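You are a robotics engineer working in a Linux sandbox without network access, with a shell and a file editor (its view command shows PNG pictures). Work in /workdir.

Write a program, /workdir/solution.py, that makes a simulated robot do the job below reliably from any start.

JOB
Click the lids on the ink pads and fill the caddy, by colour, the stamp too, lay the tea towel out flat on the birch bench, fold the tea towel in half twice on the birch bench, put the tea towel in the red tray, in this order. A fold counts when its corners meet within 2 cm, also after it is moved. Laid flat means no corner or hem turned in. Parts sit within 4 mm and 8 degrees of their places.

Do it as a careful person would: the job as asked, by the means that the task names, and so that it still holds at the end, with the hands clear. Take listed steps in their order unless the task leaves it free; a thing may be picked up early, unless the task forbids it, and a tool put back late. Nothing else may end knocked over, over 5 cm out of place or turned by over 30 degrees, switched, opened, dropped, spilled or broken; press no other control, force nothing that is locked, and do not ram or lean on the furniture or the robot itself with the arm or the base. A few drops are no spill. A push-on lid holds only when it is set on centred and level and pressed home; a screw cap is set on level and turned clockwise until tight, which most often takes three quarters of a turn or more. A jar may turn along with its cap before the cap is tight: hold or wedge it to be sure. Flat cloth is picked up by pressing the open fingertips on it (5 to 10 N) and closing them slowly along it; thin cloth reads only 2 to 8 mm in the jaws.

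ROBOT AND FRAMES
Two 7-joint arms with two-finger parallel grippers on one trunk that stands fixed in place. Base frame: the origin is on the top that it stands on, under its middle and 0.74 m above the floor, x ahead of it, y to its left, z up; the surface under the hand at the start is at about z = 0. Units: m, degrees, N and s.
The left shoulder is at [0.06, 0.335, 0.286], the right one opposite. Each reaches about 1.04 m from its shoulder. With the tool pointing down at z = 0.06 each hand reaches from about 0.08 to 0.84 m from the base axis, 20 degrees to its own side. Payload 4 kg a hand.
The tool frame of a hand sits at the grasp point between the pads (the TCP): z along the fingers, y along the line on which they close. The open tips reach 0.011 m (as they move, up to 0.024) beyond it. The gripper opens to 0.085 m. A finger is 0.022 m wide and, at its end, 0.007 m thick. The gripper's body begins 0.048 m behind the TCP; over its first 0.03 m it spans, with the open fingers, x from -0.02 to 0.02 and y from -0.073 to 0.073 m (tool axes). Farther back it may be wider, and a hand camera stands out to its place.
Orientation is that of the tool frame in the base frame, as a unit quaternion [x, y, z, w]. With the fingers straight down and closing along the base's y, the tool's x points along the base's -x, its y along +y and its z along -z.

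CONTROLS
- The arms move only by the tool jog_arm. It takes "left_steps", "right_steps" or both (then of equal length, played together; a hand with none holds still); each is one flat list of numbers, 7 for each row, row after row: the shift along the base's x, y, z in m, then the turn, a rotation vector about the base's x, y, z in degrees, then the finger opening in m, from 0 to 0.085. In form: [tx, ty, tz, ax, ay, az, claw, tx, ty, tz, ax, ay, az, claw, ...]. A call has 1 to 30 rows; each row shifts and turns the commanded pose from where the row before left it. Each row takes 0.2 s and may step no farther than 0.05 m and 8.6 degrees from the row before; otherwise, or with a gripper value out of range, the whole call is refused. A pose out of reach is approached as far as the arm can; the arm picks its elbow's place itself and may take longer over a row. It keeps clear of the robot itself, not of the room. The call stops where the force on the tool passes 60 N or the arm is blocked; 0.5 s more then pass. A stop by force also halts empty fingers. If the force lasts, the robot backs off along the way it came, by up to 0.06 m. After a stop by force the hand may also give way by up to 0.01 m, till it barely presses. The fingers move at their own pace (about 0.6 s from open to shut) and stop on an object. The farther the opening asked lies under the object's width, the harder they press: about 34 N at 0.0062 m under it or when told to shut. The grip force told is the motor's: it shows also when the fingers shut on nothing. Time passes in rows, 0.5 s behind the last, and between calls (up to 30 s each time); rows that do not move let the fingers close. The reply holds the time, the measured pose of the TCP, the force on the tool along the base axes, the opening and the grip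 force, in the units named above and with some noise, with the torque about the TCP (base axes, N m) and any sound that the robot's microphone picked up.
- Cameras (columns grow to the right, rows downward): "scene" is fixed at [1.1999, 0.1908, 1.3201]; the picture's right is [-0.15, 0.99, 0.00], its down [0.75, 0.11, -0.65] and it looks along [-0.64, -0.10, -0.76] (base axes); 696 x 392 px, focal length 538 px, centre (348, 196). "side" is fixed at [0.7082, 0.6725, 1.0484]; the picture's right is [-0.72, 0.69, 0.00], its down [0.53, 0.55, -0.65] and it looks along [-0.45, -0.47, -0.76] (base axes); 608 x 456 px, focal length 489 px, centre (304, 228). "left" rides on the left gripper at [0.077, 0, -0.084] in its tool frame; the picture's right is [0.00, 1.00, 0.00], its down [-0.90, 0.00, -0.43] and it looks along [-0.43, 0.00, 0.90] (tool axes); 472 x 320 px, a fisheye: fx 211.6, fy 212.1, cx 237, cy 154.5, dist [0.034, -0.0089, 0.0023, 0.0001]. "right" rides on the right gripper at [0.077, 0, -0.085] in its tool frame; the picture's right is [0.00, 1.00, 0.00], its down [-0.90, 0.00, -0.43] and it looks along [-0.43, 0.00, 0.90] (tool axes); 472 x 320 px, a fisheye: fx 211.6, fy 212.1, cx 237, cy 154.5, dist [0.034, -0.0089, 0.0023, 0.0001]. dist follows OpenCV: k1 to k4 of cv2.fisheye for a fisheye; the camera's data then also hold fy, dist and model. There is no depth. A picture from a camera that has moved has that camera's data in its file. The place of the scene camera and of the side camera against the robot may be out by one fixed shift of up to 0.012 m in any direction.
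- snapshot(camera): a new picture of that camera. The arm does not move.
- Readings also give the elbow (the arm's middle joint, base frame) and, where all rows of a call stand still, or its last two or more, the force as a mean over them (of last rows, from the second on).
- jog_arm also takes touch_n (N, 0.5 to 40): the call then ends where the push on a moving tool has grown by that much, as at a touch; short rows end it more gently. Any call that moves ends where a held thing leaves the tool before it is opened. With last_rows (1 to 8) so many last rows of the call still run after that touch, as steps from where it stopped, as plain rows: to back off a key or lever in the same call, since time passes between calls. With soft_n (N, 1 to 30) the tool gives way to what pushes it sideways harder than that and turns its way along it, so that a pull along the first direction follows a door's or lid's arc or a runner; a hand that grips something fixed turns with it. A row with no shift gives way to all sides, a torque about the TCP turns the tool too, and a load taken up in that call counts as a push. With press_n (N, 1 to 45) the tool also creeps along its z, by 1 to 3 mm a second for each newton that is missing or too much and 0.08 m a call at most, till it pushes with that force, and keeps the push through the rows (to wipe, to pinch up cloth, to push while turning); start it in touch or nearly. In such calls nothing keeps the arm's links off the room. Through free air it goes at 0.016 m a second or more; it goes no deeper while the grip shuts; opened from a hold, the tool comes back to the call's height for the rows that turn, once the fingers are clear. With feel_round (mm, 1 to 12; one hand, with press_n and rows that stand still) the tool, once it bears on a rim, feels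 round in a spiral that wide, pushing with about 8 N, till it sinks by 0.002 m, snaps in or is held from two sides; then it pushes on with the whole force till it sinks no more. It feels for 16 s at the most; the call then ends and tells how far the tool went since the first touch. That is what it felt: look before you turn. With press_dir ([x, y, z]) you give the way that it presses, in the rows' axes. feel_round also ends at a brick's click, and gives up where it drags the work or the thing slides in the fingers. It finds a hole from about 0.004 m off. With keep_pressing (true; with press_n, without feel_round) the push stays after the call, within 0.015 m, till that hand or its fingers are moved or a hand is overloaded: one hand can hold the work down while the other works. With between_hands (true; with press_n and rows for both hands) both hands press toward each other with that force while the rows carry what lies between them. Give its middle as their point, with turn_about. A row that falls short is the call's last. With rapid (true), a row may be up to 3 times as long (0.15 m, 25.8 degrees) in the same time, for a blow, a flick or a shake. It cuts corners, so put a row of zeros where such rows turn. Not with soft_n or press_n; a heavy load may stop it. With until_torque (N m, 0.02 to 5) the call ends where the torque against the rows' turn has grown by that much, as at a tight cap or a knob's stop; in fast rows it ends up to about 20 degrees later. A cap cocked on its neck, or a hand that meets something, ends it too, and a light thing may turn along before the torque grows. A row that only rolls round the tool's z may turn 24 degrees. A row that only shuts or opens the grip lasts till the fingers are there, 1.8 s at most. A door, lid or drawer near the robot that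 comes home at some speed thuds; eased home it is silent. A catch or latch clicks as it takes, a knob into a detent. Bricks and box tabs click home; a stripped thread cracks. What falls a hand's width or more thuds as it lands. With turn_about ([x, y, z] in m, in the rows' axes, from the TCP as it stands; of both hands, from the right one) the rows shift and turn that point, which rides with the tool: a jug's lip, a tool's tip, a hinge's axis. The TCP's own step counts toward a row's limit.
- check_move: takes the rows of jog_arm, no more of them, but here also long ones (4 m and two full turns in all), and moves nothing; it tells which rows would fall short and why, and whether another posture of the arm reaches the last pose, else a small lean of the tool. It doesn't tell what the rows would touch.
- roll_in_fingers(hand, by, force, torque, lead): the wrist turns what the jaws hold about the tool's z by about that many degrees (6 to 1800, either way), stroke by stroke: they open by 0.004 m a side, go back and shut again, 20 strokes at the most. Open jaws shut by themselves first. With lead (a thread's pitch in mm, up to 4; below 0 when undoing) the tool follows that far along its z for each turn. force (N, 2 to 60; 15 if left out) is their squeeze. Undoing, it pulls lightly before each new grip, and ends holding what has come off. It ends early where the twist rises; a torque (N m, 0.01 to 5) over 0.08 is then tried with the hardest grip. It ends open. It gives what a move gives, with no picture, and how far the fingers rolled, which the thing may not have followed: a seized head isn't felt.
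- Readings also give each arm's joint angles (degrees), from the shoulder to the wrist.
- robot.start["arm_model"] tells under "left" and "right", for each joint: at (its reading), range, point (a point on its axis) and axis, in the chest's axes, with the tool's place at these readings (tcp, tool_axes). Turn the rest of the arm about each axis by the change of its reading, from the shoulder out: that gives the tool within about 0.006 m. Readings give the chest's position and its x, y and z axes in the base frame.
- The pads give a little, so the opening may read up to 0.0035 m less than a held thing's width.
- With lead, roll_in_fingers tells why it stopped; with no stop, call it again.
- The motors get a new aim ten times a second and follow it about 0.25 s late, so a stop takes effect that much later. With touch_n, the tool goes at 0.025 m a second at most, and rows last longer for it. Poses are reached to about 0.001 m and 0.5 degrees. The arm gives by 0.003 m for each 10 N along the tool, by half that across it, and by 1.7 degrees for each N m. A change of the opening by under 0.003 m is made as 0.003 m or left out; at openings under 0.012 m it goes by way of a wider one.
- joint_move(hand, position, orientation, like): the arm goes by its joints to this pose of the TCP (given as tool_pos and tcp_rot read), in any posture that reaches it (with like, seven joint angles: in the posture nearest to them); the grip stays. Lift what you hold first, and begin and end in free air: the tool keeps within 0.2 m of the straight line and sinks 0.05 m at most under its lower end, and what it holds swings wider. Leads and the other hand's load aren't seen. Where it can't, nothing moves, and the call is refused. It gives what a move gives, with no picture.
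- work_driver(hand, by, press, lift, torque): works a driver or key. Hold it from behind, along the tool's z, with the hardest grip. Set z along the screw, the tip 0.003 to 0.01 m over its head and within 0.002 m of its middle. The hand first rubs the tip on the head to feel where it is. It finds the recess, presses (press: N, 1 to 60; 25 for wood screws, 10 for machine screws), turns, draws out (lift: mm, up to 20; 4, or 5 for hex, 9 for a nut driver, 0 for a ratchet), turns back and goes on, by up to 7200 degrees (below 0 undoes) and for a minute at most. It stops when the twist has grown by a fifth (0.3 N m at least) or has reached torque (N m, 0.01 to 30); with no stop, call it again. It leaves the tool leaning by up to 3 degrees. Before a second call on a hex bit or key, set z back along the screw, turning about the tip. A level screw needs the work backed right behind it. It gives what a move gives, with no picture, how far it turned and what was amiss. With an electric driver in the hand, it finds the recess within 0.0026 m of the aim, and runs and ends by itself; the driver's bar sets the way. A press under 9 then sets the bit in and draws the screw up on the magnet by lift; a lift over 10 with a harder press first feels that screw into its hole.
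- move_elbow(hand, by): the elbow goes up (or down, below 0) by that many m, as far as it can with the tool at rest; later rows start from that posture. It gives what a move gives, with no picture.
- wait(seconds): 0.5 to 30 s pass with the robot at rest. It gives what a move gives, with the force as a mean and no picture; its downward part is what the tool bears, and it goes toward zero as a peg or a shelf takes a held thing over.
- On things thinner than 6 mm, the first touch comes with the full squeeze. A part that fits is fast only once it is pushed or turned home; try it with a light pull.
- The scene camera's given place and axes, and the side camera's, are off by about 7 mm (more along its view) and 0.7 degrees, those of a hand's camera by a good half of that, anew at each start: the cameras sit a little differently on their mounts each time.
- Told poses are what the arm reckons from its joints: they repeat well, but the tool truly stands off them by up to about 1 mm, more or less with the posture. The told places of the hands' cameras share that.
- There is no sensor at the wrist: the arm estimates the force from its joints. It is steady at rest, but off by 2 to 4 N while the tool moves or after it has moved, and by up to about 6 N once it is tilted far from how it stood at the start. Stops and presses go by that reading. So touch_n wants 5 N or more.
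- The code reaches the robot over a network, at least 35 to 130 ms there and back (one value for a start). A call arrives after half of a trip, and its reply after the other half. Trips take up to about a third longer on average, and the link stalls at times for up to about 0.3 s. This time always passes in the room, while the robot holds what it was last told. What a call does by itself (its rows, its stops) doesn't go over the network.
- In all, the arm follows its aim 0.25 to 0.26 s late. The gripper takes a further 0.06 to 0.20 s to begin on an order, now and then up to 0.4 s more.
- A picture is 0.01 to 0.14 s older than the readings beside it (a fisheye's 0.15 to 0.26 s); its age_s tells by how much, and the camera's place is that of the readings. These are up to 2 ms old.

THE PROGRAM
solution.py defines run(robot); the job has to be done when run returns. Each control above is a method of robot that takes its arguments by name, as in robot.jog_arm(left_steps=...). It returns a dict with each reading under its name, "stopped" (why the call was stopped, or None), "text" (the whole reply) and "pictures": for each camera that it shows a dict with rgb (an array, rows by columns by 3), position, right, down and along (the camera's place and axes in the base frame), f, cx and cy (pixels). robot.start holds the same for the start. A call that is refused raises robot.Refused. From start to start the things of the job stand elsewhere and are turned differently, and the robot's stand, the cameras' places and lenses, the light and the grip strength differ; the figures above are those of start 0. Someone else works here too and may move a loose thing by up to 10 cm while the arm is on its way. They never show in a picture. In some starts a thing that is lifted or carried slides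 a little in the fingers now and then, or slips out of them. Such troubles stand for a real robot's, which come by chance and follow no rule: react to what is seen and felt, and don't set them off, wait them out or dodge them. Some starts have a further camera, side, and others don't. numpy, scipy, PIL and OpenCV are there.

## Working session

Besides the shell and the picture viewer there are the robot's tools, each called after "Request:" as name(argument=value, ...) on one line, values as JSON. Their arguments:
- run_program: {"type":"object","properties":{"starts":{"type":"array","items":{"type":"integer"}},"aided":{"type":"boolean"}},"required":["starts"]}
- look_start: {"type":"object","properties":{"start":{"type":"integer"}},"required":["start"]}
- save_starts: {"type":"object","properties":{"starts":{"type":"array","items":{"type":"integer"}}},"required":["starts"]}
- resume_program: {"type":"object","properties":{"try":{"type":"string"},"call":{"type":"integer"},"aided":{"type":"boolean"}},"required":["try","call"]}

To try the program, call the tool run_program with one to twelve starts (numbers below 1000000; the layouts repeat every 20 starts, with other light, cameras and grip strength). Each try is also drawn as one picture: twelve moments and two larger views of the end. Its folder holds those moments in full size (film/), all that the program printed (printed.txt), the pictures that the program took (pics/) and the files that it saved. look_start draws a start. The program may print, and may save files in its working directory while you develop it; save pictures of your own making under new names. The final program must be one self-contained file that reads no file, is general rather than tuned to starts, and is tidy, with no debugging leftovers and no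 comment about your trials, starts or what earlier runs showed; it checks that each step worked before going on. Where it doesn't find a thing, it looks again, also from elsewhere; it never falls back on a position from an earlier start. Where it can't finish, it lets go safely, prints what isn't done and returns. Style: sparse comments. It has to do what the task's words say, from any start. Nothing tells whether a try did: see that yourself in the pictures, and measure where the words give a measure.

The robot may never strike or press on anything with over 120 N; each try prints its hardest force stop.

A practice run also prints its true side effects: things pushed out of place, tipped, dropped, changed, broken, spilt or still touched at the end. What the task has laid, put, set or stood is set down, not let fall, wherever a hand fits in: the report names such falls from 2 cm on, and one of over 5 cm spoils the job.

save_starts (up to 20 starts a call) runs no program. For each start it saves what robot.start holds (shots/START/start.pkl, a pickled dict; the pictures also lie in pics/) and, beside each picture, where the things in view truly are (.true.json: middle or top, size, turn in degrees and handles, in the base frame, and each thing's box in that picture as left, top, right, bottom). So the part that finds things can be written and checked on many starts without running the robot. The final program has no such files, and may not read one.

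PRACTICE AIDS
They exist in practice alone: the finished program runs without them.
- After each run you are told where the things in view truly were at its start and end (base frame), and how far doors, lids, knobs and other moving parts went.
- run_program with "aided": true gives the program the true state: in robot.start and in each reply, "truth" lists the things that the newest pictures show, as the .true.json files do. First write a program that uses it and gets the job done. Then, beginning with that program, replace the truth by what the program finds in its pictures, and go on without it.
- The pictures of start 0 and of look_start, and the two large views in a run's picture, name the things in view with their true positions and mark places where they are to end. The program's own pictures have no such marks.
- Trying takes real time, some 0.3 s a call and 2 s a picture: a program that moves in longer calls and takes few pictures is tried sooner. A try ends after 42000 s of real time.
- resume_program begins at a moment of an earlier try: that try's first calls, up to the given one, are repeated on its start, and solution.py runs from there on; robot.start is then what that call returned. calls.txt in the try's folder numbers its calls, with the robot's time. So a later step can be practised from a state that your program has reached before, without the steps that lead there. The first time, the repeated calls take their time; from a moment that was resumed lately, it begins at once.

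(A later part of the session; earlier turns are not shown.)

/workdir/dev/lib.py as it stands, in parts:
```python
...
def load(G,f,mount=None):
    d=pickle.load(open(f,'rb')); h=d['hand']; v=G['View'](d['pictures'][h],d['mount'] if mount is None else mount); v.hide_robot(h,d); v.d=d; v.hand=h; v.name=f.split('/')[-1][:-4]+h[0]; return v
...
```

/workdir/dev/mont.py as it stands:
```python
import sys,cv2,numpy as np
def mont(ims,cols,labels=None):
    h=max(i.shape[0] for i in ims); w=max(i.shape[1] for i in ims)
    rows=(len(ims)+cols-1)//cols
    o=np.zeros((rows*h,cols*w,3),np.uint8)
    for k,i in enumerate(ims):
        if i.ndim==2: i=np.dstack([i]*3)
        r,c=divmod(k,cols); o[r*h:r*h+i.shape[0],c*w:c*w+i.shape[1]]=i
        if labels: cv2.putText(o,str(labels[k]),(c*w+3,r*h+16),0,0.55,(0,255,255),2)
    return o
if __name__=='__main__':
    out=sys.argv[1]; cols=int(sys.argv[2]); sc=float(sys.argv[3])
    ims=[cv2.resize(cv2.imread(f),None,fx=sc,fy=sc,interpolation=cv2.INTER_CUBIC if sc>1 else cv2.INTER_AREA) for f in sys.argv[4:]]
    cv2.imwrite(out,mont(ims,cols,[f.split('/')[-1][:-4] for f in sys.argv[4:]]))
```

```bash
cd /workdir && cat src/b_sight.py src/c_bench.py
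```

```text
# ---------------------------------------------------------------- seeing the round parts

COLOURS = ("red", "green", "blue", "orange")
BOARD_TOP = 0.006
CADDY_TOP = 0.02
WELL_DEPTH = 0.008
SHAPES = {  # radius and height of each ring, mm
    "pad": [(18, 0), (18, 19.5), (14.5, 20), (14.5, 25.5), (11.5, 28.5)],
    "lid": [(18.1, 0), (18.3, 12.5), (16, 13.8), (9, 15.2), (2, 16)],
    "capped": [(18, 0), (18.3, 32.5), (16, 33.8), (9, 35.2), (2, 36)],
    "stamp": [(18, 0), (18, 13), (8, 16), (8, 28), (12.1, 36), (12.1, 46), (8, 50)],
    "well": [(19.1, 0)],
}


def chroma(rgb, blur=0.8):
    """Log ratios red/green and green/blue."""
    return -np.diff(np.log(cv2.GaussianBlur(rgb, (0, 0), blur) + 4.0), axis=-1)


def sample(image, pixels):
    pixels = np.float32(pixels)
    return cv2.remap(np.float32(image), pixels[..., 0], pixels[..., 1], cv2.INTER_LINEAR)


def disc(radius):
    return cv2.getStructuringElement(cv2.MORPH_ELLIPSE, (2 * radius + 1,) * 2)


def opened(mask, radius):
    return cv2.morphologyEx(np.uint8(mask), cv2.MORPH_OPEN, disc(radius)) > 0


def closed(mask, radius):
    return cv2.morphologyEx(np.uint8(mask), cv2.MORPH_CLOSE, disc(radius)) > 0


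def grown(mask, radius):
    return cv2.dilate(np.uint8(mask), disc(radius)) > 0


def outlines(mask):
    return [c[:, 0] for c in cv2.findContours(np.uint8(mask), cv2.RETR_EXTERNAL, cv2.CHAIN_APPROX_NONE)[0]]


def wood_tone(view):
    """The commonest chroma on the bench in front of the robot."""
    spots = np.dstack(np.meshgrid(np.arange(0.15, 0.5, 0.004), np.arange(-0.5, 0.5, 0.004), 0.0))
    pixels = view.project(spots)
    tones = sample(chroma(view.rgb, 1.5), pixels)[sample(view.clear, pixels) > 0.99]
    seeds = tones[::len(tones) // 200 + 1]
    near = np.linalg.norm(tones - seeds[:, None], axis=-1) < 0.045
    return np.median(tones[near[np.argmax(near.sum(1))]], axis=0)


def paints(rgb, wood):
    a, b = np.moveaxis(chroma(rgb) - wood, -1, 0)
    red = (a > 0.2) & (b < 0.25 * a - 0.22)
    orange = ~red & ((a > 0.19 + 0.42 * np.maximum(b, 0)) | (a > 0.1) & (b > 0.2 + 0.8 * a))
    return {"red": red, "orange": orange,
            "green": (a < -0.42) & (b > -0.15),
            "blue": (a < -0.22) & (b < -0.45),
            "plain": ~red & ~orange & (a - 0.45 * b > 0.04),
            "board": (a < -0.185) & (a > -0.4) & (b < -0.03) & (b > -0.33)}


class Part:
    """A turned thing; its pose is the middle of its foot and its tilt vector in radians."""

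    def __init__(self, kind, colour, foot, tilt=(0.0, 0.0)):
        self.kind, self.colour = kind, colour
        self.pose = np.r_[foot, tilt].astype(float)
        self.rings = np.array(SHAPES[kind], float) / 1000
        self.height = self.rings[-1, 1]
        self.sunk = 0.0
        self.score = 0.0

    @property
    def foot(self):
        return self.pose[:3]

    @property
    def xy(self):
        return self.pose[:2]

    @property
    def tilt(self):
        return np.degrees(at(self.pose[3:], 0.0))

    @property
    def middle(self):
        return self.place(UP * self.height / 2)

    def place(self, points):
        return self.foot + points @ cv2.Rodrigues(at(self.pose[3:], 0.0))[0].T

    def silhouette(self, view):
        """Own points that lie on the outline in this view, and their normals in the picture."""
        spokes = np.c_[heading(np.arange(0, 360, 10)).T, np.zeros(36)]
        points = np.concatenate([spokes * r + UP * z for r, z in self.rings if z >= self.sunk])
        eye = turned(-self.tilt).apply(view.pos - self.foot)
        levels = np.union1d(self.rings[:, 1], np.arange(0, self.height, 0.002))
        along = (levels - eye[2]) / (points[:, 2:] - eye[2])
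        crossing = np.linalg.norm(eye[:2] + along[..., None] * (points[:, None, :2] - eye[:2]), axis=-1)
        points = points[np.all(crossing > np.interp(levels, *self.rings.T[::-1]) - 1e-4, axis=1)]
        pixels = view.project(self.place(points))
        tangent = view.project(self.place(points + 0.01 * np.cross(UP, points))) - pixels
        normals = tangent[:, ::-1] * [-1, 1]
        return points, normals / np.maximum(np.linalg.norm(normals, axis=1, keepdims=True), 1e-9)


def edges_along(view, pixels, normals, span, shade=0.1):
    """Where the colour outside has half given way along the normals; which are found, and which in view."""
    steps = np.arange(span + 2, -span - 2.1, -0.5)
    spots = pixels[:, None] + normals[:, None] * steps[:, None]
    beside = normals[:, None, ::-1] * [-1, 1]
    colours = np.mean([sample(view.rgb, spots + k * beside) for k in (-1, 0, 1)], axis=0)
    colours = np.log(ndimage.gaussian_filter1d(colours, 1.0, axis=1, mode="nearest") + 10)
    change = colours - colours[:, :3].mean(1, keepdims=True)
    change -= (1 - shade) * change.mean(-1, keepdims=True)
    change = np.linalg.norm(change, axis=-1)
    level = 0.5 * np.minimum(change.max(1), 0.6)
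    first = np.maximum(np.argmax(change > level[:, None], axis=1), 1)
    inner, outer = (change[np.arange(len(first)), first - k] for k in (0, 1))
    offset = steps[first] + 0.5 * (inner - level) / np.maximum(inner - outer, 1e-6)
    visible = np.all(sample(view.clear, spots) > 0.99, axis=1)
    return offset, visible & (level > 0.03) & (np.abs(offset) < span), visible


def solve(misfit, start, scale):
    """A few robust Gauss-Newton steps."""
    x = np.array(start, float)
    for _ in range(3):
        r = misfit(x)
        slope = np.array([misfit(x + d) - r for d in np.eye(len(x)) * 1e-6]).T / 1e-6
        step, weight = 0 * x, np.ones(len(r))
        for _ in range(8):
            step = np.linalg.solve(slope.T * weight @ slope + np.eye(len(x)), -slope.T * weight @ r)
            weight = 1 / (1 + ((r + slope @ step) / scale) ** 2)
        x += step
    return x, misfit(x)


def fit(views, parts, free, spans=(5, 3, 2), mount=None):
    """Pull the parts' outlines onto the edges in the views; with a mount, correct that too."""
    for span in spans:
        marks, visible, poses = [], np.zeros(len(parts)), [p.pose.copy() for p in parts]
        for (i, part), view in itertools.product(enumerate(parts), views):
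            points, normals = part.silhouette(view)
            pixels = view.project(part.place(points))
            shade = 1.0 if part.kind == "well" else 0.4 if part.sunk else 0.1
            offset, good, seen = edges_along(view, pixels, normals, span, shade)
            marks.append((i, view, points[good], normals[good], (pixels + normals * offset[:, None])[good]))
            visible[i] += seen.sum()

        def misfit(x):
            for k, part in enumerate(parts):
                part.pose[:free] = x[k * free:(k + 1) * free]
            for view in views if mount is not None else ():
                view.remount(x[-6:])
            gaps = [np.sum((v.project(parts[k].place(p)) - q) * n, 1) for k, v, p, n, q in marks]
            return np.concatenate(gaps + [(p.pose - q) * [200, 200, 200, 4, 4] for p, q in zip(parts, poses)])

        start = np.concatenate([p.pose[:free] for p in parts] + ([] if mount is None else [mount]))
        x, rest = solve(misfit, start, 0.25 * span)
        mount = None if mount is None else x[-6:]
    owner = np.concatenate([np.full(len(m[2]), m[0]) for m in marks])
    for i, part in enumerate(parts):
        part.score = float(np.sum(np.exp(-(rest[:len(owner)][owner == i] / 0.9) ** 2)) / max(visible[i], 20))
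    return mount


def blobs(view, wood, colours):
    """Colour and middle pixel of each patch about as large as an ink pad."""
    found, masks = [], paints(view.rgb, wood)
    for colour in colours:
        for line in outlines(closed(opened(masks[colour], 1), 1)):
            hull = cv2.moments(cv2.convexHull(line))
            if hull["m00"] < 40 or not view.clear[line[:, 1], line[:, 0]].all() or line[:, 1].min() == 0:
                continue
            middle = np.array([hull["m10"], hull["m01"]]) / hull["m00"]
            radius = 0.018 * view.f[0] / norm(view.on_plane(middle, 0.017) - view.pos)
            if 0.4 < hull["m00"] / (np.pi * radius ** 2) < 2.6 and cv2.contourArea(line) > 0.5 * hull["m00"]:
                found.append((colour, middle))
    return found


def sightings(views, wood, colours, centre, apart):
    """Patches near the centre, grouped across the views: colour, place, [(view, pixel)]."""
    groups = []
    for view in views:
        for colour, pixel in blobs(view, wood, colours):
            spot = view.on_plane(pixel, 0.03 if colour == "plain" else 0.017)
            if norm(spot[:2] - centre) > 0.36:
                continue
            near = [g for g in groups if g[0] == colour and norm(g[1] - spot) < apart and g[2][-1][0] is not view]
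            if near:
                near[0][2].append((view, pixel))
            else:
                groups.append((colour, spot, [(view, pixel)]))
    return groups


def rough_mount(views, wood, centre):
    groups = [g for g in sightings(views, wood, COLOURS, centre, 0.025) if len(g[2]) > 2]
    if len(groups) < 4:
        raise Trouble("too few ink pads in view to check the camera")

    def misfit(x):
        for view in views:
            view.remount(x[-6:])
        gaps = [view.project(x[3 * k:3 * k + 3]) - pixel for k, g in enumerate(groups) for view, pixel in g[2]]
        return np.r_[np.ravel(gaps), x[-6:] * 100]

    return solve(misfit, np.r_[np.ravel([g[1] for g in groups]), np.zeros(6)], 1.0)[0][-6:]


def resting_poses(board, xy):
    """The foot heights and tilts that a part can have there: on the board, beside it or on its edge."""
    depth, across = float(board.depth(xy)), board.axes[np.argmin(board.margins(xy))]
    outward = across * np.sign((xy - board.centre) @ across)
    leaning = (0.005, np.radians(16.0) * np.cross(UP, at(outward, 0.0))[:2])
    return [(BOARD_TOP, (0, 0))] * (depth > -0.008) + [(0.0, (0, 0))] * (depth < -0.012) + [leaning] * (-0.026 < depth < 0.008)


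def find_parts(views, wood, board, wells=None):
    """Pads, lids and the stamp, and the wells that are empty."""
    found = []
    for well in wells or ():
        empty = Part("well", well.colour, well.foot)
        full = Part("stamp" if well.colour == "plain" else "capped", well.colour, well.foot - UP * WELL_DEPTH)
        full.sunk = WELL_DEPTH
        fit(views, [empty, full], 2, (3,))
        found.append(max(empty, full, key=lambda p: p.score))
        found[-1].score += 0.15
    for colour, spot, seen in sightings(views, wood, COLOURS + ("plain",), board.centre, 0.018):
        view, pixel = min(seen, key=lambda s: s[0].rays(s[1])[2])
        for kind in ["stamp"] if colour == "plain" else ["pad", "lid", "capped"] + ["well"] * (wells is None):
            half = SHAPES[kind][-1][1] / 2000
            poses = [(CADDY_TOP, (0, 0))] if kind == "well" else resting_poses(board, view.on_plane(pixel, half + 0.005)[:2])
            for (z, tilt), free in [(p, 2) for p in poses] + [(poses[0], 5)] * (kind != "well"):
                part = Part(kind, colour, np.zeros(3), tilt)
                part.pose[:3] = at(view.on_plane(pixel, z + half) - part.middle, z)
                fit(views, [part], 2, (5,))
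                fit(views, [part], free, (4, 3, 2)[free == 2:])
                part.score -= 0.2 * (free == 5)
                if norm(part.xy - spot[:2]) < 0.03 and -0.004 < part.foot[2] < 0.035:
                    found.append(part)
    parts = []
    for part in sorted(found, key=lambda p: -p.score):
        if part.score > 0.42 and all(norm(part.middle[:2] - p.middle[:2]) > 0.025 for p in parts):
            parts.append(part)
    return parts


# ---------------------------------------------------------------- the bench

TRAY_RIM = 0.035
QUADRANTS = np.array([[1, 1], [1, -1], [-1, -1], [-1, 1]])  # far left, far right, near right, near left


class Plan:
    """A top view at one height; rows run along x, columns along y."""

    def __init__(self, view, centre, half, z=0.0, step=0.002):
        self.origin, self.step = np.subtract(centre, half), step
        self.xy = self.origin + step * np.dstack(np.indices(np.int32(np.broadcast_to(half, 2) * 2 / step)))
        pixels = view.project(np.dstack([self.xy, np.full(self.xy.shape[:2], z)]))
        self.rgb = sample(view.rgb, pixels)
        self.clear = sample(view.clear, pixels) > 0.99

    def largest(self, mask, least):
        """The outline of the largest patch, if it has that area."""
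        line = max(outlines(mask), key=cv2.contourArea, default=None)
        if line is not None and cv2.contourArea(line) * self.step ** 2 > least:
            return self.origin + self.step * line[:, ::-1]
        return None


class Box:
    """The smallest rectangle round some points; its first axis is the one nearer to x."""

    def __init__(self, points):
        angle = wrap(cv2.minAreaRect(np.float32(points * 1000))[2], 90.0)
        self.axes = np.array([heading(angle), heading(angle + 90)])
        own = points @ self.axes.T
        self.half = np.ptp(own, axis=0) / 2
        self.centre = (own.min(0) + self.half) @ self.axes

    def margins(self, xy):
        return self.half - np.abs((xy - self.centre) @ self.axes.T)

    def depth(self, xy):
        """How far inside; negative outside."""
        return self.margins(xy).min(-1)

    def corners(self, margin=0.0):
        return self.centre + QUADRANTS * (self.half + margin) @ self.axes


class Bench:
    """Where the large things stand, and how the wood looks to each camera."""

    def __init__(self, arms):
        self.arms = arms
        self.board = self.caddy = self.tray = self.edge = None
        for x, y, z in ((0.33, 0.22, 0.42), (0.3, 0.38, 0.48), (0.38, 0.3, 0.34)):
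            arms.go({h: [(np.array([x, SIDE[h] * y, z]), down(SIDE[h] * 10))] for h in HANDS})
            views = {h: arms.look(h) for h in HANDS}
            self.wood = {h: wood_tone(views[h]) for h in HANDS}
            for h in HANDS:
                self.see_board(h, views[h])
                self.see_tray(OTHER[h], views[OTHER[h]])
                self.see_edge(h, views[h])
            if self.board and self.tray and self.edge:
                break

    def see_board(self, hand, view):
        plan = Plan(view, (0.34, 0.0), (0.21, 0.65), BOARD_TOP)
        mask = opened(paints(plan.rgb, self.wood[hand])["board"] & plan.clear, 1)
        mask = opened(ndimage.binary_fill_holes(mask) & closed(mask, 11), 5)
        line = plan.largest(grown(mask, 1), 0.015)
        if line is not None:
            self.board = Box(line)

    def see_tray(self, hand, view):
        plan = Plan(view, (0.36, 0.0), (0.3, 0.7), TRAY_RIM)
        a, b = np.moveaxis(chroma(plan.rgb) - self.wood[hand], -1, 0)
        mask = opened((a > 0.1) & (a - b > 0.33) & (b < 0.1) & plan.clear, 3)
        line = plan.largest(mask, 0.05)
        if line is not None:
            self.tray = Box(line)
        return line is not None

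    def see_edge(self, hand, view):
        plan = Plan(view, (0.55, 0.0), (0.2, 0.2))
        a, b = np.moveaxis(chroma(plan.rgb) - self.wood[hand], -1, 0)
        wood = (np.abs(a) < 0.08) & (np.abs(b) < 0.09) & plan.clear
        share = wood.sum(1) / np.maximum(plan.clear.sum(1), 20)
        ends = np.flatnonzero((share[:-1] > 0.4) & (share[1:] <= 0.4))
        if len(ends):
            self.edge = plan.xy[ends[-1] - 3, 0, 0]

    def obstacles(self):
        """The corners and the height of each."""
        things = [(self.board, 0.004, BOARD_TOP), (self.caddy, 0.044, 0.04), (self.tray, 0.006, TRAY_RIM)]
        return [(box.corners(margin), top) for box, margin, top in things if box]

    def lane(self):
        """The least and the greatest y of the bare stretch in the middle."""
        sides = [corners[:, 1] for corners, _ in self.obstacles()]
        return (max([y.max() for y in sides if y.mean() < 0], default=-0.3),
                min([y.min() for y in sides if y.mean() > 0], default=0.3))

    def park(self, hand):
        self.arms.go({hand: [(np.array([0.36, SIDE[hand] * 0.56, 0.28]), down(SIDE[hand] * 90))]})
```

```bash
cd /workdir && cat src/d_ink.py; cat exp/dbg.py exp/dbg_towel.py exp/res.py exp/r_fold.py exp/r_t1.py dev/l.sh dev/tl.sh
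```

```text
# ---------------------------------------------------------------- lids, pads and stamp

LID_SEAT = 0.02             # a lid's rim above the foot of its pad
CARRY_HEIGHT = 0.064        # of the lowest point, clear of the stamp
GRIPS = {"lid": (0.037, 0.0025), "pad": (0.036, 0.007), "capped": (0.037, 0.013), "stamp": (0.025, 0.025)}


class InkJob:
    def __init__(self, arms, bench):
        if bench.board is None:
            raise Trouble("the ink board is not in sight")
        self.arms, self.bench = arms, bench
        self.hand = "left" if bench.board.centre[1] > 0 else "right"
        self.parts, self.wells, self.filled = [], [], set()
        self.surveys = 0
        self.held = None

    # Looking

    def pictures(self, hand, stations):
        """stations: the camera ahead of and inward of the board's middle, its height, yaw and lean."""
        views = []
        self.arms.claw[hand] = OPEN
        for ahead, inward, height, yaw, lean in stations:
            xy = self.bench.board.centre + [ahead, -SIDE[self.hand] * inward]
            self.arms.go({hand: [lens_pose(xy, height, down(SIDE[hand] * yaw, lean))]}, settle=1)
            views.append(self.arms.look(hand))
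        return views

    def calibrate(self):
        """Find how each hand camera sits on its mount, from several views of the parts."""
        tours = {OTHER[self.hand]: [(-0.065, 0.1, 0.3, 0, 10), (-0.015, 0.04, 0.23, 90, 30),
                                    (0.065, 0.09, 0.24, 180, 5), (0.005, 0.12, 0.19, 225, -10)],
                 self.hand: [(-0.055, 0.1, 0.24, 90, -5), (0.075, 0.0, 0.25, 190, -5),
                             (0.035, -0.04, 0.21, 45, 20), (-0.055, 0.0, 0.34, 20, 10)]}
        for hand, stations in tours.items():
            self.bench.park(OTHER[hand])
            views, wood = self.pictures(hand, stations), self.bench.wood[hand]
            mount = rough_mount(views, wood, self.bench.board.centre)
            self.bench.see_board(hand, max(views, key=lambda v: v.pos[2]))
            found = find_parts(views, wood, self.bench.board)
            level = [p for p in found if p.kind != "well" and self.bench.board.depth(p.xy) > 0.007]
            level += self.wells_among(found)
            for part in level:
                part.pose[2:] = CADDY_TOP if part.kind == "well" else BOARD_TOP, 0, 0
            self.arms.mount[hand] = fit(views, level, 2, (3, 2), mount) if len(level) > 4 else mount
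        self.wells = self.wells_among(found)

    def wells_among(self, parts):
        wells = [p for p in parts if p.kind == "well" and self.bench.board.margins(p.xy).max() > 0
                 and self.bench.board.depth(p.xy) > -0.13 and abs(p.foot[2] - CADDY_TOP) < 0.012]
        return list({w.colour: w for w in reversed(wells)}.values())

    def find_wells(self):
        middle = np.mean([w.xy for w in self.wells] or [self.bench.board.centre], axis=0)
        ahead, inward = (middle - self.bench.board.centre) * [1, -SIDE[self.hand]]
        for height in (0.24, 0.28, 0.21):
            views = self.pictures(self.hand, [(ahead + 0.04, inward + s, height, 25, 25) for s in (-0.04, 0.04)])
            wells = self.wells_among(find_parts(views, self.bench.wood[self.hand], self.bench.board))
            if len(wells) < len(COLOURS):
                continue
            plan = Plan(views[0], np.mean([w.xy for w in wells], axis=0), 0.1, CADDY_TOP, 0.001)
            radius = np.hypot(*(np.indices((51, 51)) - 25))
            outer, inner = np.abs(radius - 21.5) < 1.5, np.abs(radius - 16.5) < 1.5
            rims = cv2.filter2D(np.log(plan.rgb.mean(-1) + 10), -1, outer / outer.sum() - inner / inner.sum())
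            rims[grown(~plan.clear, 25)] = 0
            apart = np.min([np.linalg.norm(plan.xy - w.xy, axis=-1) for w in wells], axis=0)
            rims[(apart < 0.045) | (Box(np.array([w.xy for w in wells])).depth(plan.xy) < -0.02)] = 0
            wells.append(Part("well", "plain", at(plan.xy.reshape(-1, 2)[np.argmax(rims)], CADDY_TOP)))
            for well in wells:
                well.pose[2] = CADDY_TOP
            fit(views, wells, 2)
            if wells[-1].score > 0.4:
                self.wells = wells
                self.bench.caddy = Box(np.array([w.xy for w in wells]))
                return
        raise Trouble("the caddy's five wells were not found")

    def survey(self):
        """Find all loose parts anew, each time from somewhere a little else."""
        self.surveys += 1
        dx, dy = min(0.01 * self.surveys, 0.07) * heading(137.0 * self.surveys)
        views = self.pictures(self.hand, [(x + dx, y + dy, z, yaw, lean) for x, y, z, yaw, lean in (
            (-0.12, 0.0, 0.27, 25, 20), (-0.03, 0.09, 0.28, 80, 5), (0.08, -0.04, 0.28, 80, 15), (-0.02, -0.09, 0.26, 30, 0))])
        found = find_parts(views, self.bench.wood[self.hand], self.bench.board, self.wells)
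        self.filled |= {p.colour for p in found if p.sunk}
        self.parts = [p for p in found if p.kind != "well"
                      and all(norm(p.xy - w.xy) > 0.015 for w in self.wells if w.colour in self.filled)]
        for colour in COLOURS:
            own = [p for p in self.parts if p.colour == colour]
            if colour in self.filled or sorted(p.kind for p in own) not in (["lid", "pad"], ["capped"]):
                for part in own[:3]:
                    self.inspect(part)
        self.filled -= {p.colour for p in self.parts if p.kind != "lid" and p.score > 0.55}

    def inspect(self, part):
        """Tell a doubtful part by its height, from two slanting views."""
        ahead, inward = (part.xy - self.bench.board.centre) * [1, -SIDE[self.hand]]
        views = self.pictures(self.hand, [(ahead - 0.03, inward + s, 0.19, 0, 15) for s in (-0.13, 0.13)])
        found = find_parts(views, self.bench.wood[self.hand], self.bench.board, self.wells)
        self.parts.remove(part)
        self.parts += [p for p in found if p.colour == part.colour and norm(p.xy - part.xy) < 0.02
                       and p.kind != "well" and not p.sunk]

    def on_edge(self, part):
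        return -0.021 < self.bench.board.depth(part.xy) < 0.007

    def the(self, kind, colour):
        return next((p for p in self.parts if (p.kind, p.colour) == (kind, colour)), None)

    def check(self, part, rotation):
        """Hover beside the part and take its place once more."""
        z = CARRY_HEIGHT + (TIP if self.held is None else -rotation.apply(self.held[1])[2])
        lens, sight = rotation.apply(LENS), rotation.apply([-0.25, 0.0, 1.0])
        aside = lens + sight * (part.foot[2] + part.height - z - lens[2]) / sight[2]
        self.arms.go({self.hand: [(at(part.xy - aside[:2], z), rotation)]}, settle=1)
        view, before = self.arms.look(self.hand), part.xy.copy()
        fit([view], [part], 2, (7, 4, 2))
        top = view.project(part.place(np.array([[[x, y, part.height] for x in (-0.01, 0, 0.01) for y in (-0.01, 0, 0.01)]])))
        tinted = part.colour == "plain" or sample(paints(view.rgb, self.bench.wood[self.hand])[part.colour], top).mean() > 0.1
        if part.score < 0.3 or norm(part.xy - before) > 0.007 or not tinted:
            raise Trouble(f"the {part.colour} {part.kind} is not where it was")
        return view

    # Handling

    def room(self, xy, yaw, width, skip):
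        """Free space round the open fingers."""
        frame = np.array([heading(yaw), heading(yaw + 90)])
        others = [(p.xy, 0.02) for p in self.parts if p not in skip]
        outside = all(norm(w.xy - xy) > 0.03 for w in self.wells)
        others += [(w.xy, 0.032 if outside else 0.02) for w in self.wells if norm(w.xy - xy) > 0.03]
        return min(norm(np.maximum(np.abs(frame @ (p - xy)) - [0.012, width / 2 + 0.018], 0)) - r for p, r in others)

    def best_turn(self, part, foot, lean, skip, along=None):
        """The handiest orientation with this lean for the part standing at foot, or None."""
        options = []
        for yaw in range(-180, 180, 10):
            rotation = down(yaw, lean)
            if reachable(self.hand, *tip_pose(foot, foot[2] + 0.01, rotation)):
                cost = abs(wrap(yaw - SIDE[self.hand] * 30)) / 90 - 400 * min(self.room(foot[:2], yaw, GRIPS[part.kind][0], skip), 0.01)
                options.append((cost + (0 if along is None else 3 * abs(heading(yaw) @ along)), yaw))
        return down(min(options)[1], lean) if options else None

    def turns(self, part, foot, skip=()):
        board = self.bench.board
        along = board.axes[np.argmax(board.margins(part.xy))] if self.on_edge(part) else None
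        for lean in (0, 10, 20, 28):
            take = self.best_turn(part, part.foot, lean, [part], along)
            give = self.best_turn(part, foot, lean, [part, *skip])
            if take is not None and give is not None:
                return take, give
        raise Trouble(f"the {part.colour} {part.kind} is out of reach")

    def pick(self, part, rotation):
        arms, hand = self.arms, self.hand
        width, height = GRIPS[part.kind]
        arms.claw[hand] = width + 0.016
        self.check(part, rotation)
        ground = BOARD_TOP if self.on_edge(part) else part.foot[2]
        foot = at(part.place(UP * (height + 0.005)), ground)
        position, _ = tip_pose(foot, ground + height - 0.001 + 0.011 * norm(rotation.apply(UP)[:2]), rotation)
        arms.follow({hand: [(at(position, arms.aim[hand][0][2]), rotation), (position + UP * 0.025, None)]}, settle=1)
        if arms.move(hand, position, rotation, touch_n=9, speed=0.025)["stopped"] or norm(arms.pos(hand) - position) > 0.003:
            raise Trouble(f"the fingers did not get round the {part.colour} {part.kind}")
        arms.grip(hand, width - 0.009, hold=1)
        if abs(arms.gap(hand) - width + 0.001) > 0.004:
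            arms.grip(hand, width + 0.016)
            raise Trouble(f"the {part.colour} {part.kind} is not in the fingers")
        offset = arms.rot(hand).inv().apply(foot - arms.pos(hand)) * [1, 0, 1]
        self.held = part, offset
        arms.shift(hand, UP * (CARRY_HEIGHT - ground), speed=0.15)
        self.still_held()

    def still_held(self):
        part = self.held[0]
        if self.arms.gap(self.hand) < GRIPS[part.kind][0] - 0.006:
            self.held = None
            raise Trouble(f"the {part.colour} {part.kind} slipped out of the fingers")

    def held_foot(self):
        return self.arms.pos(self.hand) + self.arms.rot(self.hand).apply(self.held[1])

    def check_hold(self, view):
        self.still_held()
        part = Part(self.held[0].kind, self.held[0].colour, self.held_foot())
        fit([view], [part], 2, (9, 5, 3))
        if norm(part.foot - self.held_foot()) > (0.003 if part.score > 0.62 else 0.006):
            raise Trouble(f"the {part.colour} {part.kind} slid in the fingers")

    def lower(self, foot, rotation, slow):
        """Bring the held part down on foot, the last stretch by touch; tells how far above it stopped."""
        arms, hand = self.arms, self.hand
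        position = foot - rotation.apply(self.held[1])
        arms.go({hand: [(at(position, arms.aim[hand][0][2]), rotation)]})
        arms.move(hand, position + UP * slow, rotation, speed=0.1, settle=1)
        self.still_held()
        arms.move(hand, position - UP * 0.0015, rotation, touch_n=7, speed=0.01)
        return self.held_foot()[2] - foot[2]

    def press(self, force, rows=4, **options):
        still = [np.r_[np.zeros(6), self.arms.claw[self.hand]]] * rows
        return self.arms.rows({self.hand: still}, press_n=force, press_dir=[0, 0, -1], **options)

    def rise(self):
        position = self.arms.aim[self.hand][0]
        self.arms.move(self.hand, at(position, max(position[2], CARRY_HEIGHT + TIP)), speed=0.15)

    def let_go(self):
        arms, hand = self.arms, self.hand
        if arms.force(hand)[2] > 6:
            arms.shift(hand, UP * 0.0003 * (arms.force(hand)[2] - 3))
        arms.grip(hand, GRIPS[self.held[0].kind][0] + 0.012)
        self.held = None
        self.rise()

    def free_spot(self, part):
        board = self.bench.board
        spots = board.centre + np.dstack(np.meshgrid(*[np.arange(-0.3, 0.3, 0.005)] * 2)).reshape(-1, 2)
        depth = board.depth(spots)
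        room = np.min([np.linalg.norm(spots - p.xy, axis=1) for p in self.parts if p is not part]
                      + [np.linalg.norm(spots - w.xy, axis=1) - 0.02 for w in self.wells], axis=0)
        merit = np.minimum(room, 0.065) - 0.05 * np.linalg.norm(spots - part.xy, axis=1) - 0.01 * (depth < 0)
        merit -= (depth > -0.035) & (depth < 0.022) | (depth < -0.05) | (spots[:, 0] > board.corners()[:, 0].max())
        merit -= np.linalg.norm(spots - SHOULDER[self.hand][:2], axis=1) < 0.28
        best = np.argmax(merit)
        return at(spots[best], BOARD_TOP * (depth[best] > 0))

    def set_level(self, part):
        spot = self.free_spot(part)
        take, give = self.turns(part, spot)
        self.pick(part, take)
        self.lower(spot, give, 0.016)
        self.let_go()
        part.pose[:] = *spot, 0, 0

    def recover(self):
        if self.held is not None:
            part, spot = self.held[0], self.free_spot(self.held[0])
            lean = norm(yaw_and_tilt(self.arms.aim[self.hand][1])[1])
            try:
                self.arms.shift(self.hand, UP * max(0.0, CARRY_HEIGHT - self.held_foot()[2]))
                turn = self.best_turn(part, spot, lean, [part])
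                self.lower(spot, self.arms.aim[self.hand][1] if turn is None else turn, 0.02)
                self.let_go()
            except Trouble:
                self.held = None
        self.rise()

    def cap(self, lid, pad):
        arms, hand = self.arms, self.hand
        take, give = self.turns(lid, pad.foot + UP * LID_SEAT, [pad])
        self.pick(lid, take)
        self.check_hold(self.check(pad, give))
        seat, snaps = pad.foot + UP * LID_SEAT, arms.snaps
        if self.lower(seat, give, 0.012) > 0.005:
            self.press(12, feel_round=4)
        if self.held_foot()[2] - seat[2] > 0.005:
            raise Trouble(f"the {lid.colour} lid did not go over its pad")
        if arms.snaps == snaps:
            self.press(20)
        self.let_go()
        self.parts.remove(lid)
        for force in (30, 45):
            if arms.snaps == snaps:
                arms.claw[hand] = 0.008
                top = tip_pose(seat, seat[2] + lid.height + 0.004, give)
                arms.move(hand, top[0] + UP * 0.02, give)
                arms.move(hand, *top, speed=0.04)
                self.press(force, rows=8)
                self.rise()

    def stow(self, part, well):
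        floor = well.foot - UP * WELL_DEPTH
        take, give = self.turns(part, floor)
        self.pick(part, take)
        self.check_hold(self.check(well, give))
        floor = well.foot - UP * WELL_DEPTH
        if self.lower(floor, give, WELL_DEPTH + 0.005) > 0.003:
            self.press(9, feel_round=4)
        if self.held_foot()[2] - floor[2] > 0.003:
            raise Trouble(f"the {part.colour} {part.kind} did not go into its well")
        self.let_go()
        self.parts.remove(part)
        self.filled.add(well.colour)

    # The job

    def next_steps(self):
        tilted = [(self.set_level, p) for p in self.parts if p is self.the(p.kind, p.colour)
                  and p.colour not in self.filled and (self.on_edge(p) or norm(p.tilt) > 8)]
        pairs = [(self.the("lid", c), self.the("pad", c)) for c in COLOURS if c not in self.filled]
        lids = [(self.cap, lid, pad) for lid, pad in pairs if lid and pad]
        loose = [(self.the("stamp" if w.colour == "plain" else "capped", w.colour), w) for w in self.wells]
        return tilted or lids or [(self.stow, p, w) for p, w in loose if p and w.colour not in self.filled]

    def run(self):
        self.calibrate()
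        self.find_wells()
        for _ in range(16):
            self.survey()
            if len(self.filled) == len(self.wells):
                return
            try:
                for step, *things in self.next_steps():
                    step(*things)
            except Trouble as trouble:
                print(f"Trying again: {trouble}.")
                self.recover()
        raise Trouble("wells still empty: " + ", ".join(w.colour for w in self.wells if w.colour not in self.filled))

import pickle as _pk, time as _tm
_T0=_tm.time()
def log(*x):
    with np.printoptions(precision=4,suppress=True,linewidth=200), open('log.txt','a') as f: print(*[round(float(v),4) if isinstance(v,(float,np.floating)) else v for v in x],file=f)
def brief(a,h,tag=''):
    log(tag,h,'t',a.now['clock'],'rt %.0f'%(_tm.time()-_T0),a.now[h+'_tool_pos'],'F',a.now[h+'_ft_force'],'gap',a.gap(h),a.now[h+'_grasp_force'],'j',a.now[h+'_joint angles'])
def truth(a,name):
    return [t for t in a.now.get('truth',[]) if t['name']==name]
_N=[0]; _C=[0]
def film(a,tag,cams=('scene',)):
    for c in cams:
        v=a.call('snapshot',camera=c)['pictures'][c]; _N[0]+=1
        cv2.imwrite('f%03d_%s.jpg'%(_N[0],tag),v['rgb'][...,::-1])
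    t=truth(a,'tea towel')
    if t: log('  TOWEL',tag,'call',_C[0],(np.array(t[0]['own_corners'])*1000).round().astype(int).tolist(),t[0].get('lies_open'),t[0].get('top_z'),{k:v for k,v in t[0].items() if k not in('name','centre','corners','top_z','own_corners','lies_open')})
    return np.array(t[0]['own_corners']) if t else None
_call=Arms.call
def _logged(self,name,**args):
    e0=name=='move_elbow' and (self.now[args['hand']+'_elbow'],self.now['clock']); r=_call(self,name,**args); _C[0]+=1
    if e0: log(' elbow',_C[0],args['hand'][0],round(args['by'],3),np.round(e0[0],2),np.round(r[args['hand']+'_elbow'],2),round(r['clock']-e0[1],1))
    if name!='snapshot':
        extra=[l[:170] for l in r['text'].split('\n') if not l.startswith(('left_','right_','chest','clock','taken','left joints allow','right joints allow')) and 'by as much as was asked' not in l]
        if extra: log('   !!',_C[0],r['clock'],name,extra)
    elif args['camera'] in HANDS:
        _pk.dump(dict(self.now,hand=args['camera'],mount=self.mount[args['camera']]),open('v%04d.pkl'%_C[0],'wb'))
    return r
Arms.call=_logged
_track=Arms._track
def _tr(self,hand,rows,lost):
    p=self.aim[hand][0]+np.sum(np.array(rows)[:,:3],0); _track(self,hand,rows,lost); m=self.pos(hand)-p
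    if not lost and norm(m)>0.004: log('   miss',_C[0],hand,np.round(m*1000).tolist(),self.force(hand))
Arms._track=_tr

def towel(a,tag):
    t=truth(a,'tea towel')
    log(tag,'c',_C[0],'t',a.now['clock'],*([(np.array(t[0]['own_corners'])*1000).round().astype(int).tolist(),t[0].get('lies_open'),t[0].get('top_z')] if t else []))
_cloth_in=cloth_in; _PL=[]
def cloth_in(plan,*x):
    _PL.append(plan); return _cloth_in(plan,*x)
def _drawn(s,r,bench,views,*x):
    P=_PL[-len(views):]; del _PL[:]
    k=np.argmin([np.linalg.norm(p.xy-v.pos[:2],axis=-1)+~p.clear for p,v in zip(P,views.values())],0)
    im=np.ascontiguousarray(np.choose(k[...,None],[p.rgb for p in P]).astype(np.uint8)[...,::-1])
    if getattr(s,'mask',None) is not None: cv2.drawContours(im,cv2.findContours(np.uint8(s.mask),0,1)[0],-1,(255,0,255))
    for t in truth(bench.arms,'tea towel'):
        for i,c in enumerate(t['own_corners']):
            u=tuple(int(q) for q in ((np.array(c[:2])-P[0].origin)/P[0].step)[::-1]); cv2.circle(im,u,3,(0,0,0)); cv2.putText(im,str(i),(u[0]+5,u[1]),0,0.5,(0,0,0))
    cv2.imwrite('f%04d_plan.jpg'%_C[0],im); towel(bench.arms,' see')
_wrap(Cloth,'__init__',_drawn)
def scene(a,tag):
    v=a.call('snapshot',camera='scene')['pictures']['scene']; cv2.imwrite('f%04d_%s.jpg'%(_C[0],tag),v['rgb'][-360:,80:613,::-1]); towel(a,' '+tag)
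_wrap(TowelJob,'pinch',lambda s,r,g:log(' pinch c',_C[0],[(h[0],np.round(p*1000).tolist(),round(yaw_and_tilt(q)[0]),round(o*1000),s.arms.gap(h)) for h,(p,q,o) in g.items()]))
_wrap(TowelJob,'stretch',lambda s,r,m:(log(' stretch',r,[s.arms.gap(h) for h in HANDS],s.arms.force('left')),scene(s.arms,'stretch')))
_wrap(TowelJob,'take_corners',lambda s,r,*x:(wrist(s.arms,'got'),towel(s.arms,' got')))
def wrist(a,tag,hands=HANDS):
    cv2.imwrite('f%04d_%s.jpg'%(_C[0]+1,tag),np.uint8(np.hstack([a.look(h).rgb[:,106:366,::-1] for h in hands])))
def report(c):
    try: log('SHAPE area %.3f'%(c.area/TOWEL.prod()),np.round(c.box.half*2000),[(np.round(p*1000).tolist(),round(m*1000)) for p,m in map(c.corner,QUADRANTS)])
    except Trouble as e: log('SHAPE',e)
    return c
_rel=TowelJob.release
def _release(s,hands,*x):
    if len(hands)==2: wrist(s.arms,'prerelease'); towel(s.arms,' prerelease'); log('   tips',[np.round(s.tips(h)*1000).tolist() for h in HANDS])
    _rel(s,hands,*x)
TowelJob.release=_release
def begin(robot):
    a=Arms(robot); b=Bench(a); i=InkJob(a,b); i.calibrate(); i.find_wells(); state(a,b); return a,b,TowelJob(a,b)
def state(a,b):
    log('STATE',repr(dict(mount={h:m.tolist() for h,m in a.mount.items()},wood={h:m.tolist() for h,m in b.wood.items()},edge=float(b.edge),**{k:getattr(b,k).corners().tolist() for k in('board','caddy','tray')})))

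def restore(robot,S):
    a=Arms(robot); b=Bench.__new__(Bench); b.arms=a
    a.mount={h:np.array(m) for h,m in S['mount'].items()}; b.wood={h:np.array(m) for h,m in S['wood'].items()}; b.edge=S['edge']
    for k in('board','caddy','tray'): setattr(b,k,Box(np.array(S[k])))
    t=TowelJob(a,b); t.holding={h for h in HANDS if a.claw[h]==0 and a.gap(h)>0.0007}
    log('STATE',repr(S)); _C[0]=CALL
    return a,b,t
def run(robot):
    a,b,t=restore(robot,STATE)
    try:
        c=Cloth(b,{h:a.look(h) for h in HANDS}); c=report(t.fold_once(c)); c=report(t.fold_again(c)); t.put_in_tray(c)
        a.go({'right':[t.aside('right')]}); a.go({'left':[lens_pose(b.tray.centre,0.28,down(150,20))]}); wrist(a,'end',['left']); scene(a,'end')
    except Trouble as e: log('TROUBLE',e); scene(a,'trouble')
def run(robot):
    a,b,t=begin(robot)
    try:
        c=report(t.spread()); c=report(t.fold_once(c)); c=report(t.fold_again(c)); t.put_in_tray(c)
        a.go({'right':[t.aside('right')]}); a.go({'left':[lens_pose(b.tray.centre,0.28,down(90,20))]}); wrist(a,'end',['left']); scene(a,'end')
    except Trouble as e: log('TROUBLE',e); scene(a,'trouble')
#!/bin/bash
# l.sh cols scale [skip]
cd /workdir; d=$(ls runs | sort -V | tail -1); date +%T; dev/tl.sh $d ${3:-xx}; python3 dev/mont.py tmp/a.png ${1:-3} ${2:-0.8} runs/$d/f*.jpg
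#!/bin/bash
# towel log of a run dir, without the see lines unless $2
cd /workdir; echo "== $1"; grep -vE "^(mount|wells|STATE|SURVEY| check|  hold|  lower|  press|   miss)" runs/$1/log.txt | grep -vE "^ ${2:-see} " | sed 's/, /,/g' | cut -c1-${3:-170}
```

```bash
cd /workdir && dev/l.sh 3 0.8; ls runs/023*; sed -n 95,130p runs/023*/calls.txt | cut -c1-200; python3 - <<'E'
import pickle
s=pickle.load(open('shots/0/start.pkl','rb'))
import pprint; pprint.pprint(s['arm_model'],width=200)
E
```

```text
08:00:07
== 023_start11
 see c 100 t 192.1 [[541,-161,1],[518,176,1],[100,158,4],[113,-160,5]] 0.95 0.013
 elbow 102 r 0.02 [ 0.16 -0.17  0.66] [ 0.17 -0.2   0.67] 1.3
 pinch c 106 [('l',[315.0,149.0],92,45,0.0029),('r',[327.0,-147.0],-88,45,0.0029)]
 prerelease c 110 t 215.3 [[528,-149,6],[508,185,2],[540,175,6],[526,-162,6]] 0.49 0.023
   tips [[326.0,160.0,10.0],[327.0,-139.0,8.0]]
 elbow 114 l 0.3 [0.44 0.51 0.35] [0.44 0.51 0.35] 0.9
   !! 114 225.6 move_elbow ['left hand out of reach,approached as far as the arm can: row 1']
 elbow 115 r 0.02 [ 0.15 -0.21  0.68] [ 0.16 -0.23  0.68] 1.2
 see c 117 t 226.8 [[528,-149,6],[508,185,2],[540,175,7],[526,-162,6]] 0.51 0.019
SHAPE area 0.509 [227. 344.] [([540.0,184.0],7),([526.0,-161.0],1),([310.0,-150.0],3),([313.0,179.0],3)]
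   !! 118 229.1 jog_arm ['left hand out of reach,approached as far as the arm can: row 8 (row 8: joint 6,7 at its end (1 is at the shoulder); short by 0.009 m and 2.0 deg
 elbow 119 l 0.3 [0.48 0.31 0.29] [0.48 0.31 0.29] 0.9
   !! 119 230.0 move_elbow ['left hand out of reach,approached as far as the arm can: row 1']
 elbow 120 r 0.029 [ 0.26 -0.17  0.62] [ 0.27 -0.26  0.64] 1.8
   !! 121 232.6 jog_arm ['left hand out of reach,approached as far as the arm can: row 1 (row 1: joint 6,7 at its end (1 is at the shoulder); short by 0.006 m and 1.0 deg
 elbow 122 l 0.3 [0.48 0.3  0.29] [0.48 0.3  0.29] 1.0
   !! 122 233.6 move_elbow ['left hand out of reach,approached as far as the arm can: row 1']
   !! 123 236.0 jog_arm ['left hand out of reach,approached as far as the arm can: row 7 (row 7: joint 6,7 at its end (1 is at the shoulder); short by 0.0 m and 0.0 degre
 elbow 125 l 0.3 [0.48 0.3  0.31] [0.48 0.3  0.31] 0.8
   !! 125 238.1 move_elbow ['left hand out of reach,approached as far as the arm can: row 1']
 pinch c 125 [('l',[324.0,-138.0],43,67,0.0),('r',[515.0,-149.0],133,63,0.0)]
 got c 127 t 238.1 [[528,-149,6],[508,185,2],[540,175,7],[526,-162,6]] 0.51 0.019
TROUBLE the tea towel is not in the fingers
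 trouble c 128 t 238.1 [[528,-149,6],[508,185,2],[540,175,7],[526,-162,6]] 0.51 0.019
calls.txt
f0100_plan.jpg
f0109_prerelease.jpg
f0117_plan.jpg
f0126_got.jpg
f0128_trouble.jpg
film
film.png
log.txt
pics
printed.txt
solution.py
v0099.pkl
v0100.pkl
v0109.pkl
v0110.pkl
v0116.pkl
v0117.pkl
v0126.pkl
v0127.pkl
95 189.4 s jog_arm
96 192.0 s jog_arm
97 192.0 s snapshot
98 192.1 s snapshot
99 192.1 s snapshot
100 192.2 s snapshot
101 194.8 s jog_arm
102 196.1 s move_elbow
103 197.8 s jog_arm
104 204.6 s jog_arm
105 205.6 s wait
106 207.5 s jog_arm
107 209.4 s jog_arm
108 215.3 s jog_arm
109 215.4 s snapshot
110 215.5 s snapshot
111 216.6 s jog_arm
112 222.5 s jog_arm
113 224.7 s jog_arm
114 225.6 s move_elbow
115 226.8 s move_elbow
116 226.8 s snapshot
117 226.9 s snapshot
118 229.1 s jog_arm
119 230.0 s move_elbow
120 231.8 s move_elbow
121 232.6 s jog_arm
122 233.6 s move_elbow
123 236.0 s jog_arm
124 237.3 s jog_arm
125 238.1 s move_elbow
126 238.2 s snapshot
127 238.2 s snapshot
128 238.3 s snapshot
{'left': {'at': [-5.39, 21.89, -41.12, 96.04, 14.96, 68.03, 140.48],
          'axis': [[0.0, 0.0, -1.0], [-0.0939, 0.9956, 0.0], [0.3712, 0.035, 0.9279], [0.5368, 0.8073, -0.2452], [0.7144, -0.5895, -0.3769], [0.6345, 0.7729, -0.0063], [-0.0063, -0.003, -1.0]],
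          'point': [[0.06, 0.33, -0.1283], [0.0595, 0.3354, 0.0], [0.137, 0.3491, 0.1952], [0.2117, 0.3513, 0.392], [0.3572, 0.2233, 0.315], [0.4327, 0.1607, 0.2751], [0.4316, 0.16, 0.1076]],
          'range': [[-175.0, 175.0], [-126.0, 126.0], [-175.0, 175.0], [2.0, 145.0], [-175.0, 175.0], [-117.0, 117.0], [-175.0, 175.0]],
          'slides': [False, False, False, False, False, False, False],
          'tcp': [0.4307, 0.1596, -0.0344],
          'tool_axes': [[-1.0, -0.0024, 0.0063], [-0.0024, 1.0, -0.003], [-0.0063, -0.003, -1.0]]},
 'right': {'at': [-1.1, 21.3, -39.08, 88.69, 13.59, 74.87, 140.27],
           'axis': [[0.0, 0.0, 1.0], [0.0191, 0.9998, 0.0], [-0.3633, 0.0069, -0.9317], [-0.5723, 0.7874, 0.229], [-0.7433, -0.6161, 0.2606], [-0.6377, 0.7703, 0.0022], [0.001, -0.002, 1.0]],
           'point': [[0.06, -0.33, -0.1283],
                     [0.0599, -0.3354, 0.0],
                     [0.1362, -0.3432, 0.196],
                     [0.209, -0.3397, 0.3935],
                     [0.3602, -0.2062, 0.3406],
                     [0.4389, -0.1408, 0.313],
                     [0.4386, -0.1404, 0.1456]],
           'range': [[-175.0, 175.0], [-126.0, 126.0], [-175.0, 175.0], [2.0, 145.0], [-175.0, 175.0], [-117.0, 117.0], [-175.0, 175.0]],
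           'slides': [False, False, False, False, False, False, False],
           'tcp': [0.4384, -0.1401, 0.0035],
           'tool_axes': [[-1.0, 0.0019, 0.001], [0.0019, 1.0, 0.002], [-0.001, 0.002, -1.0]]}}
```

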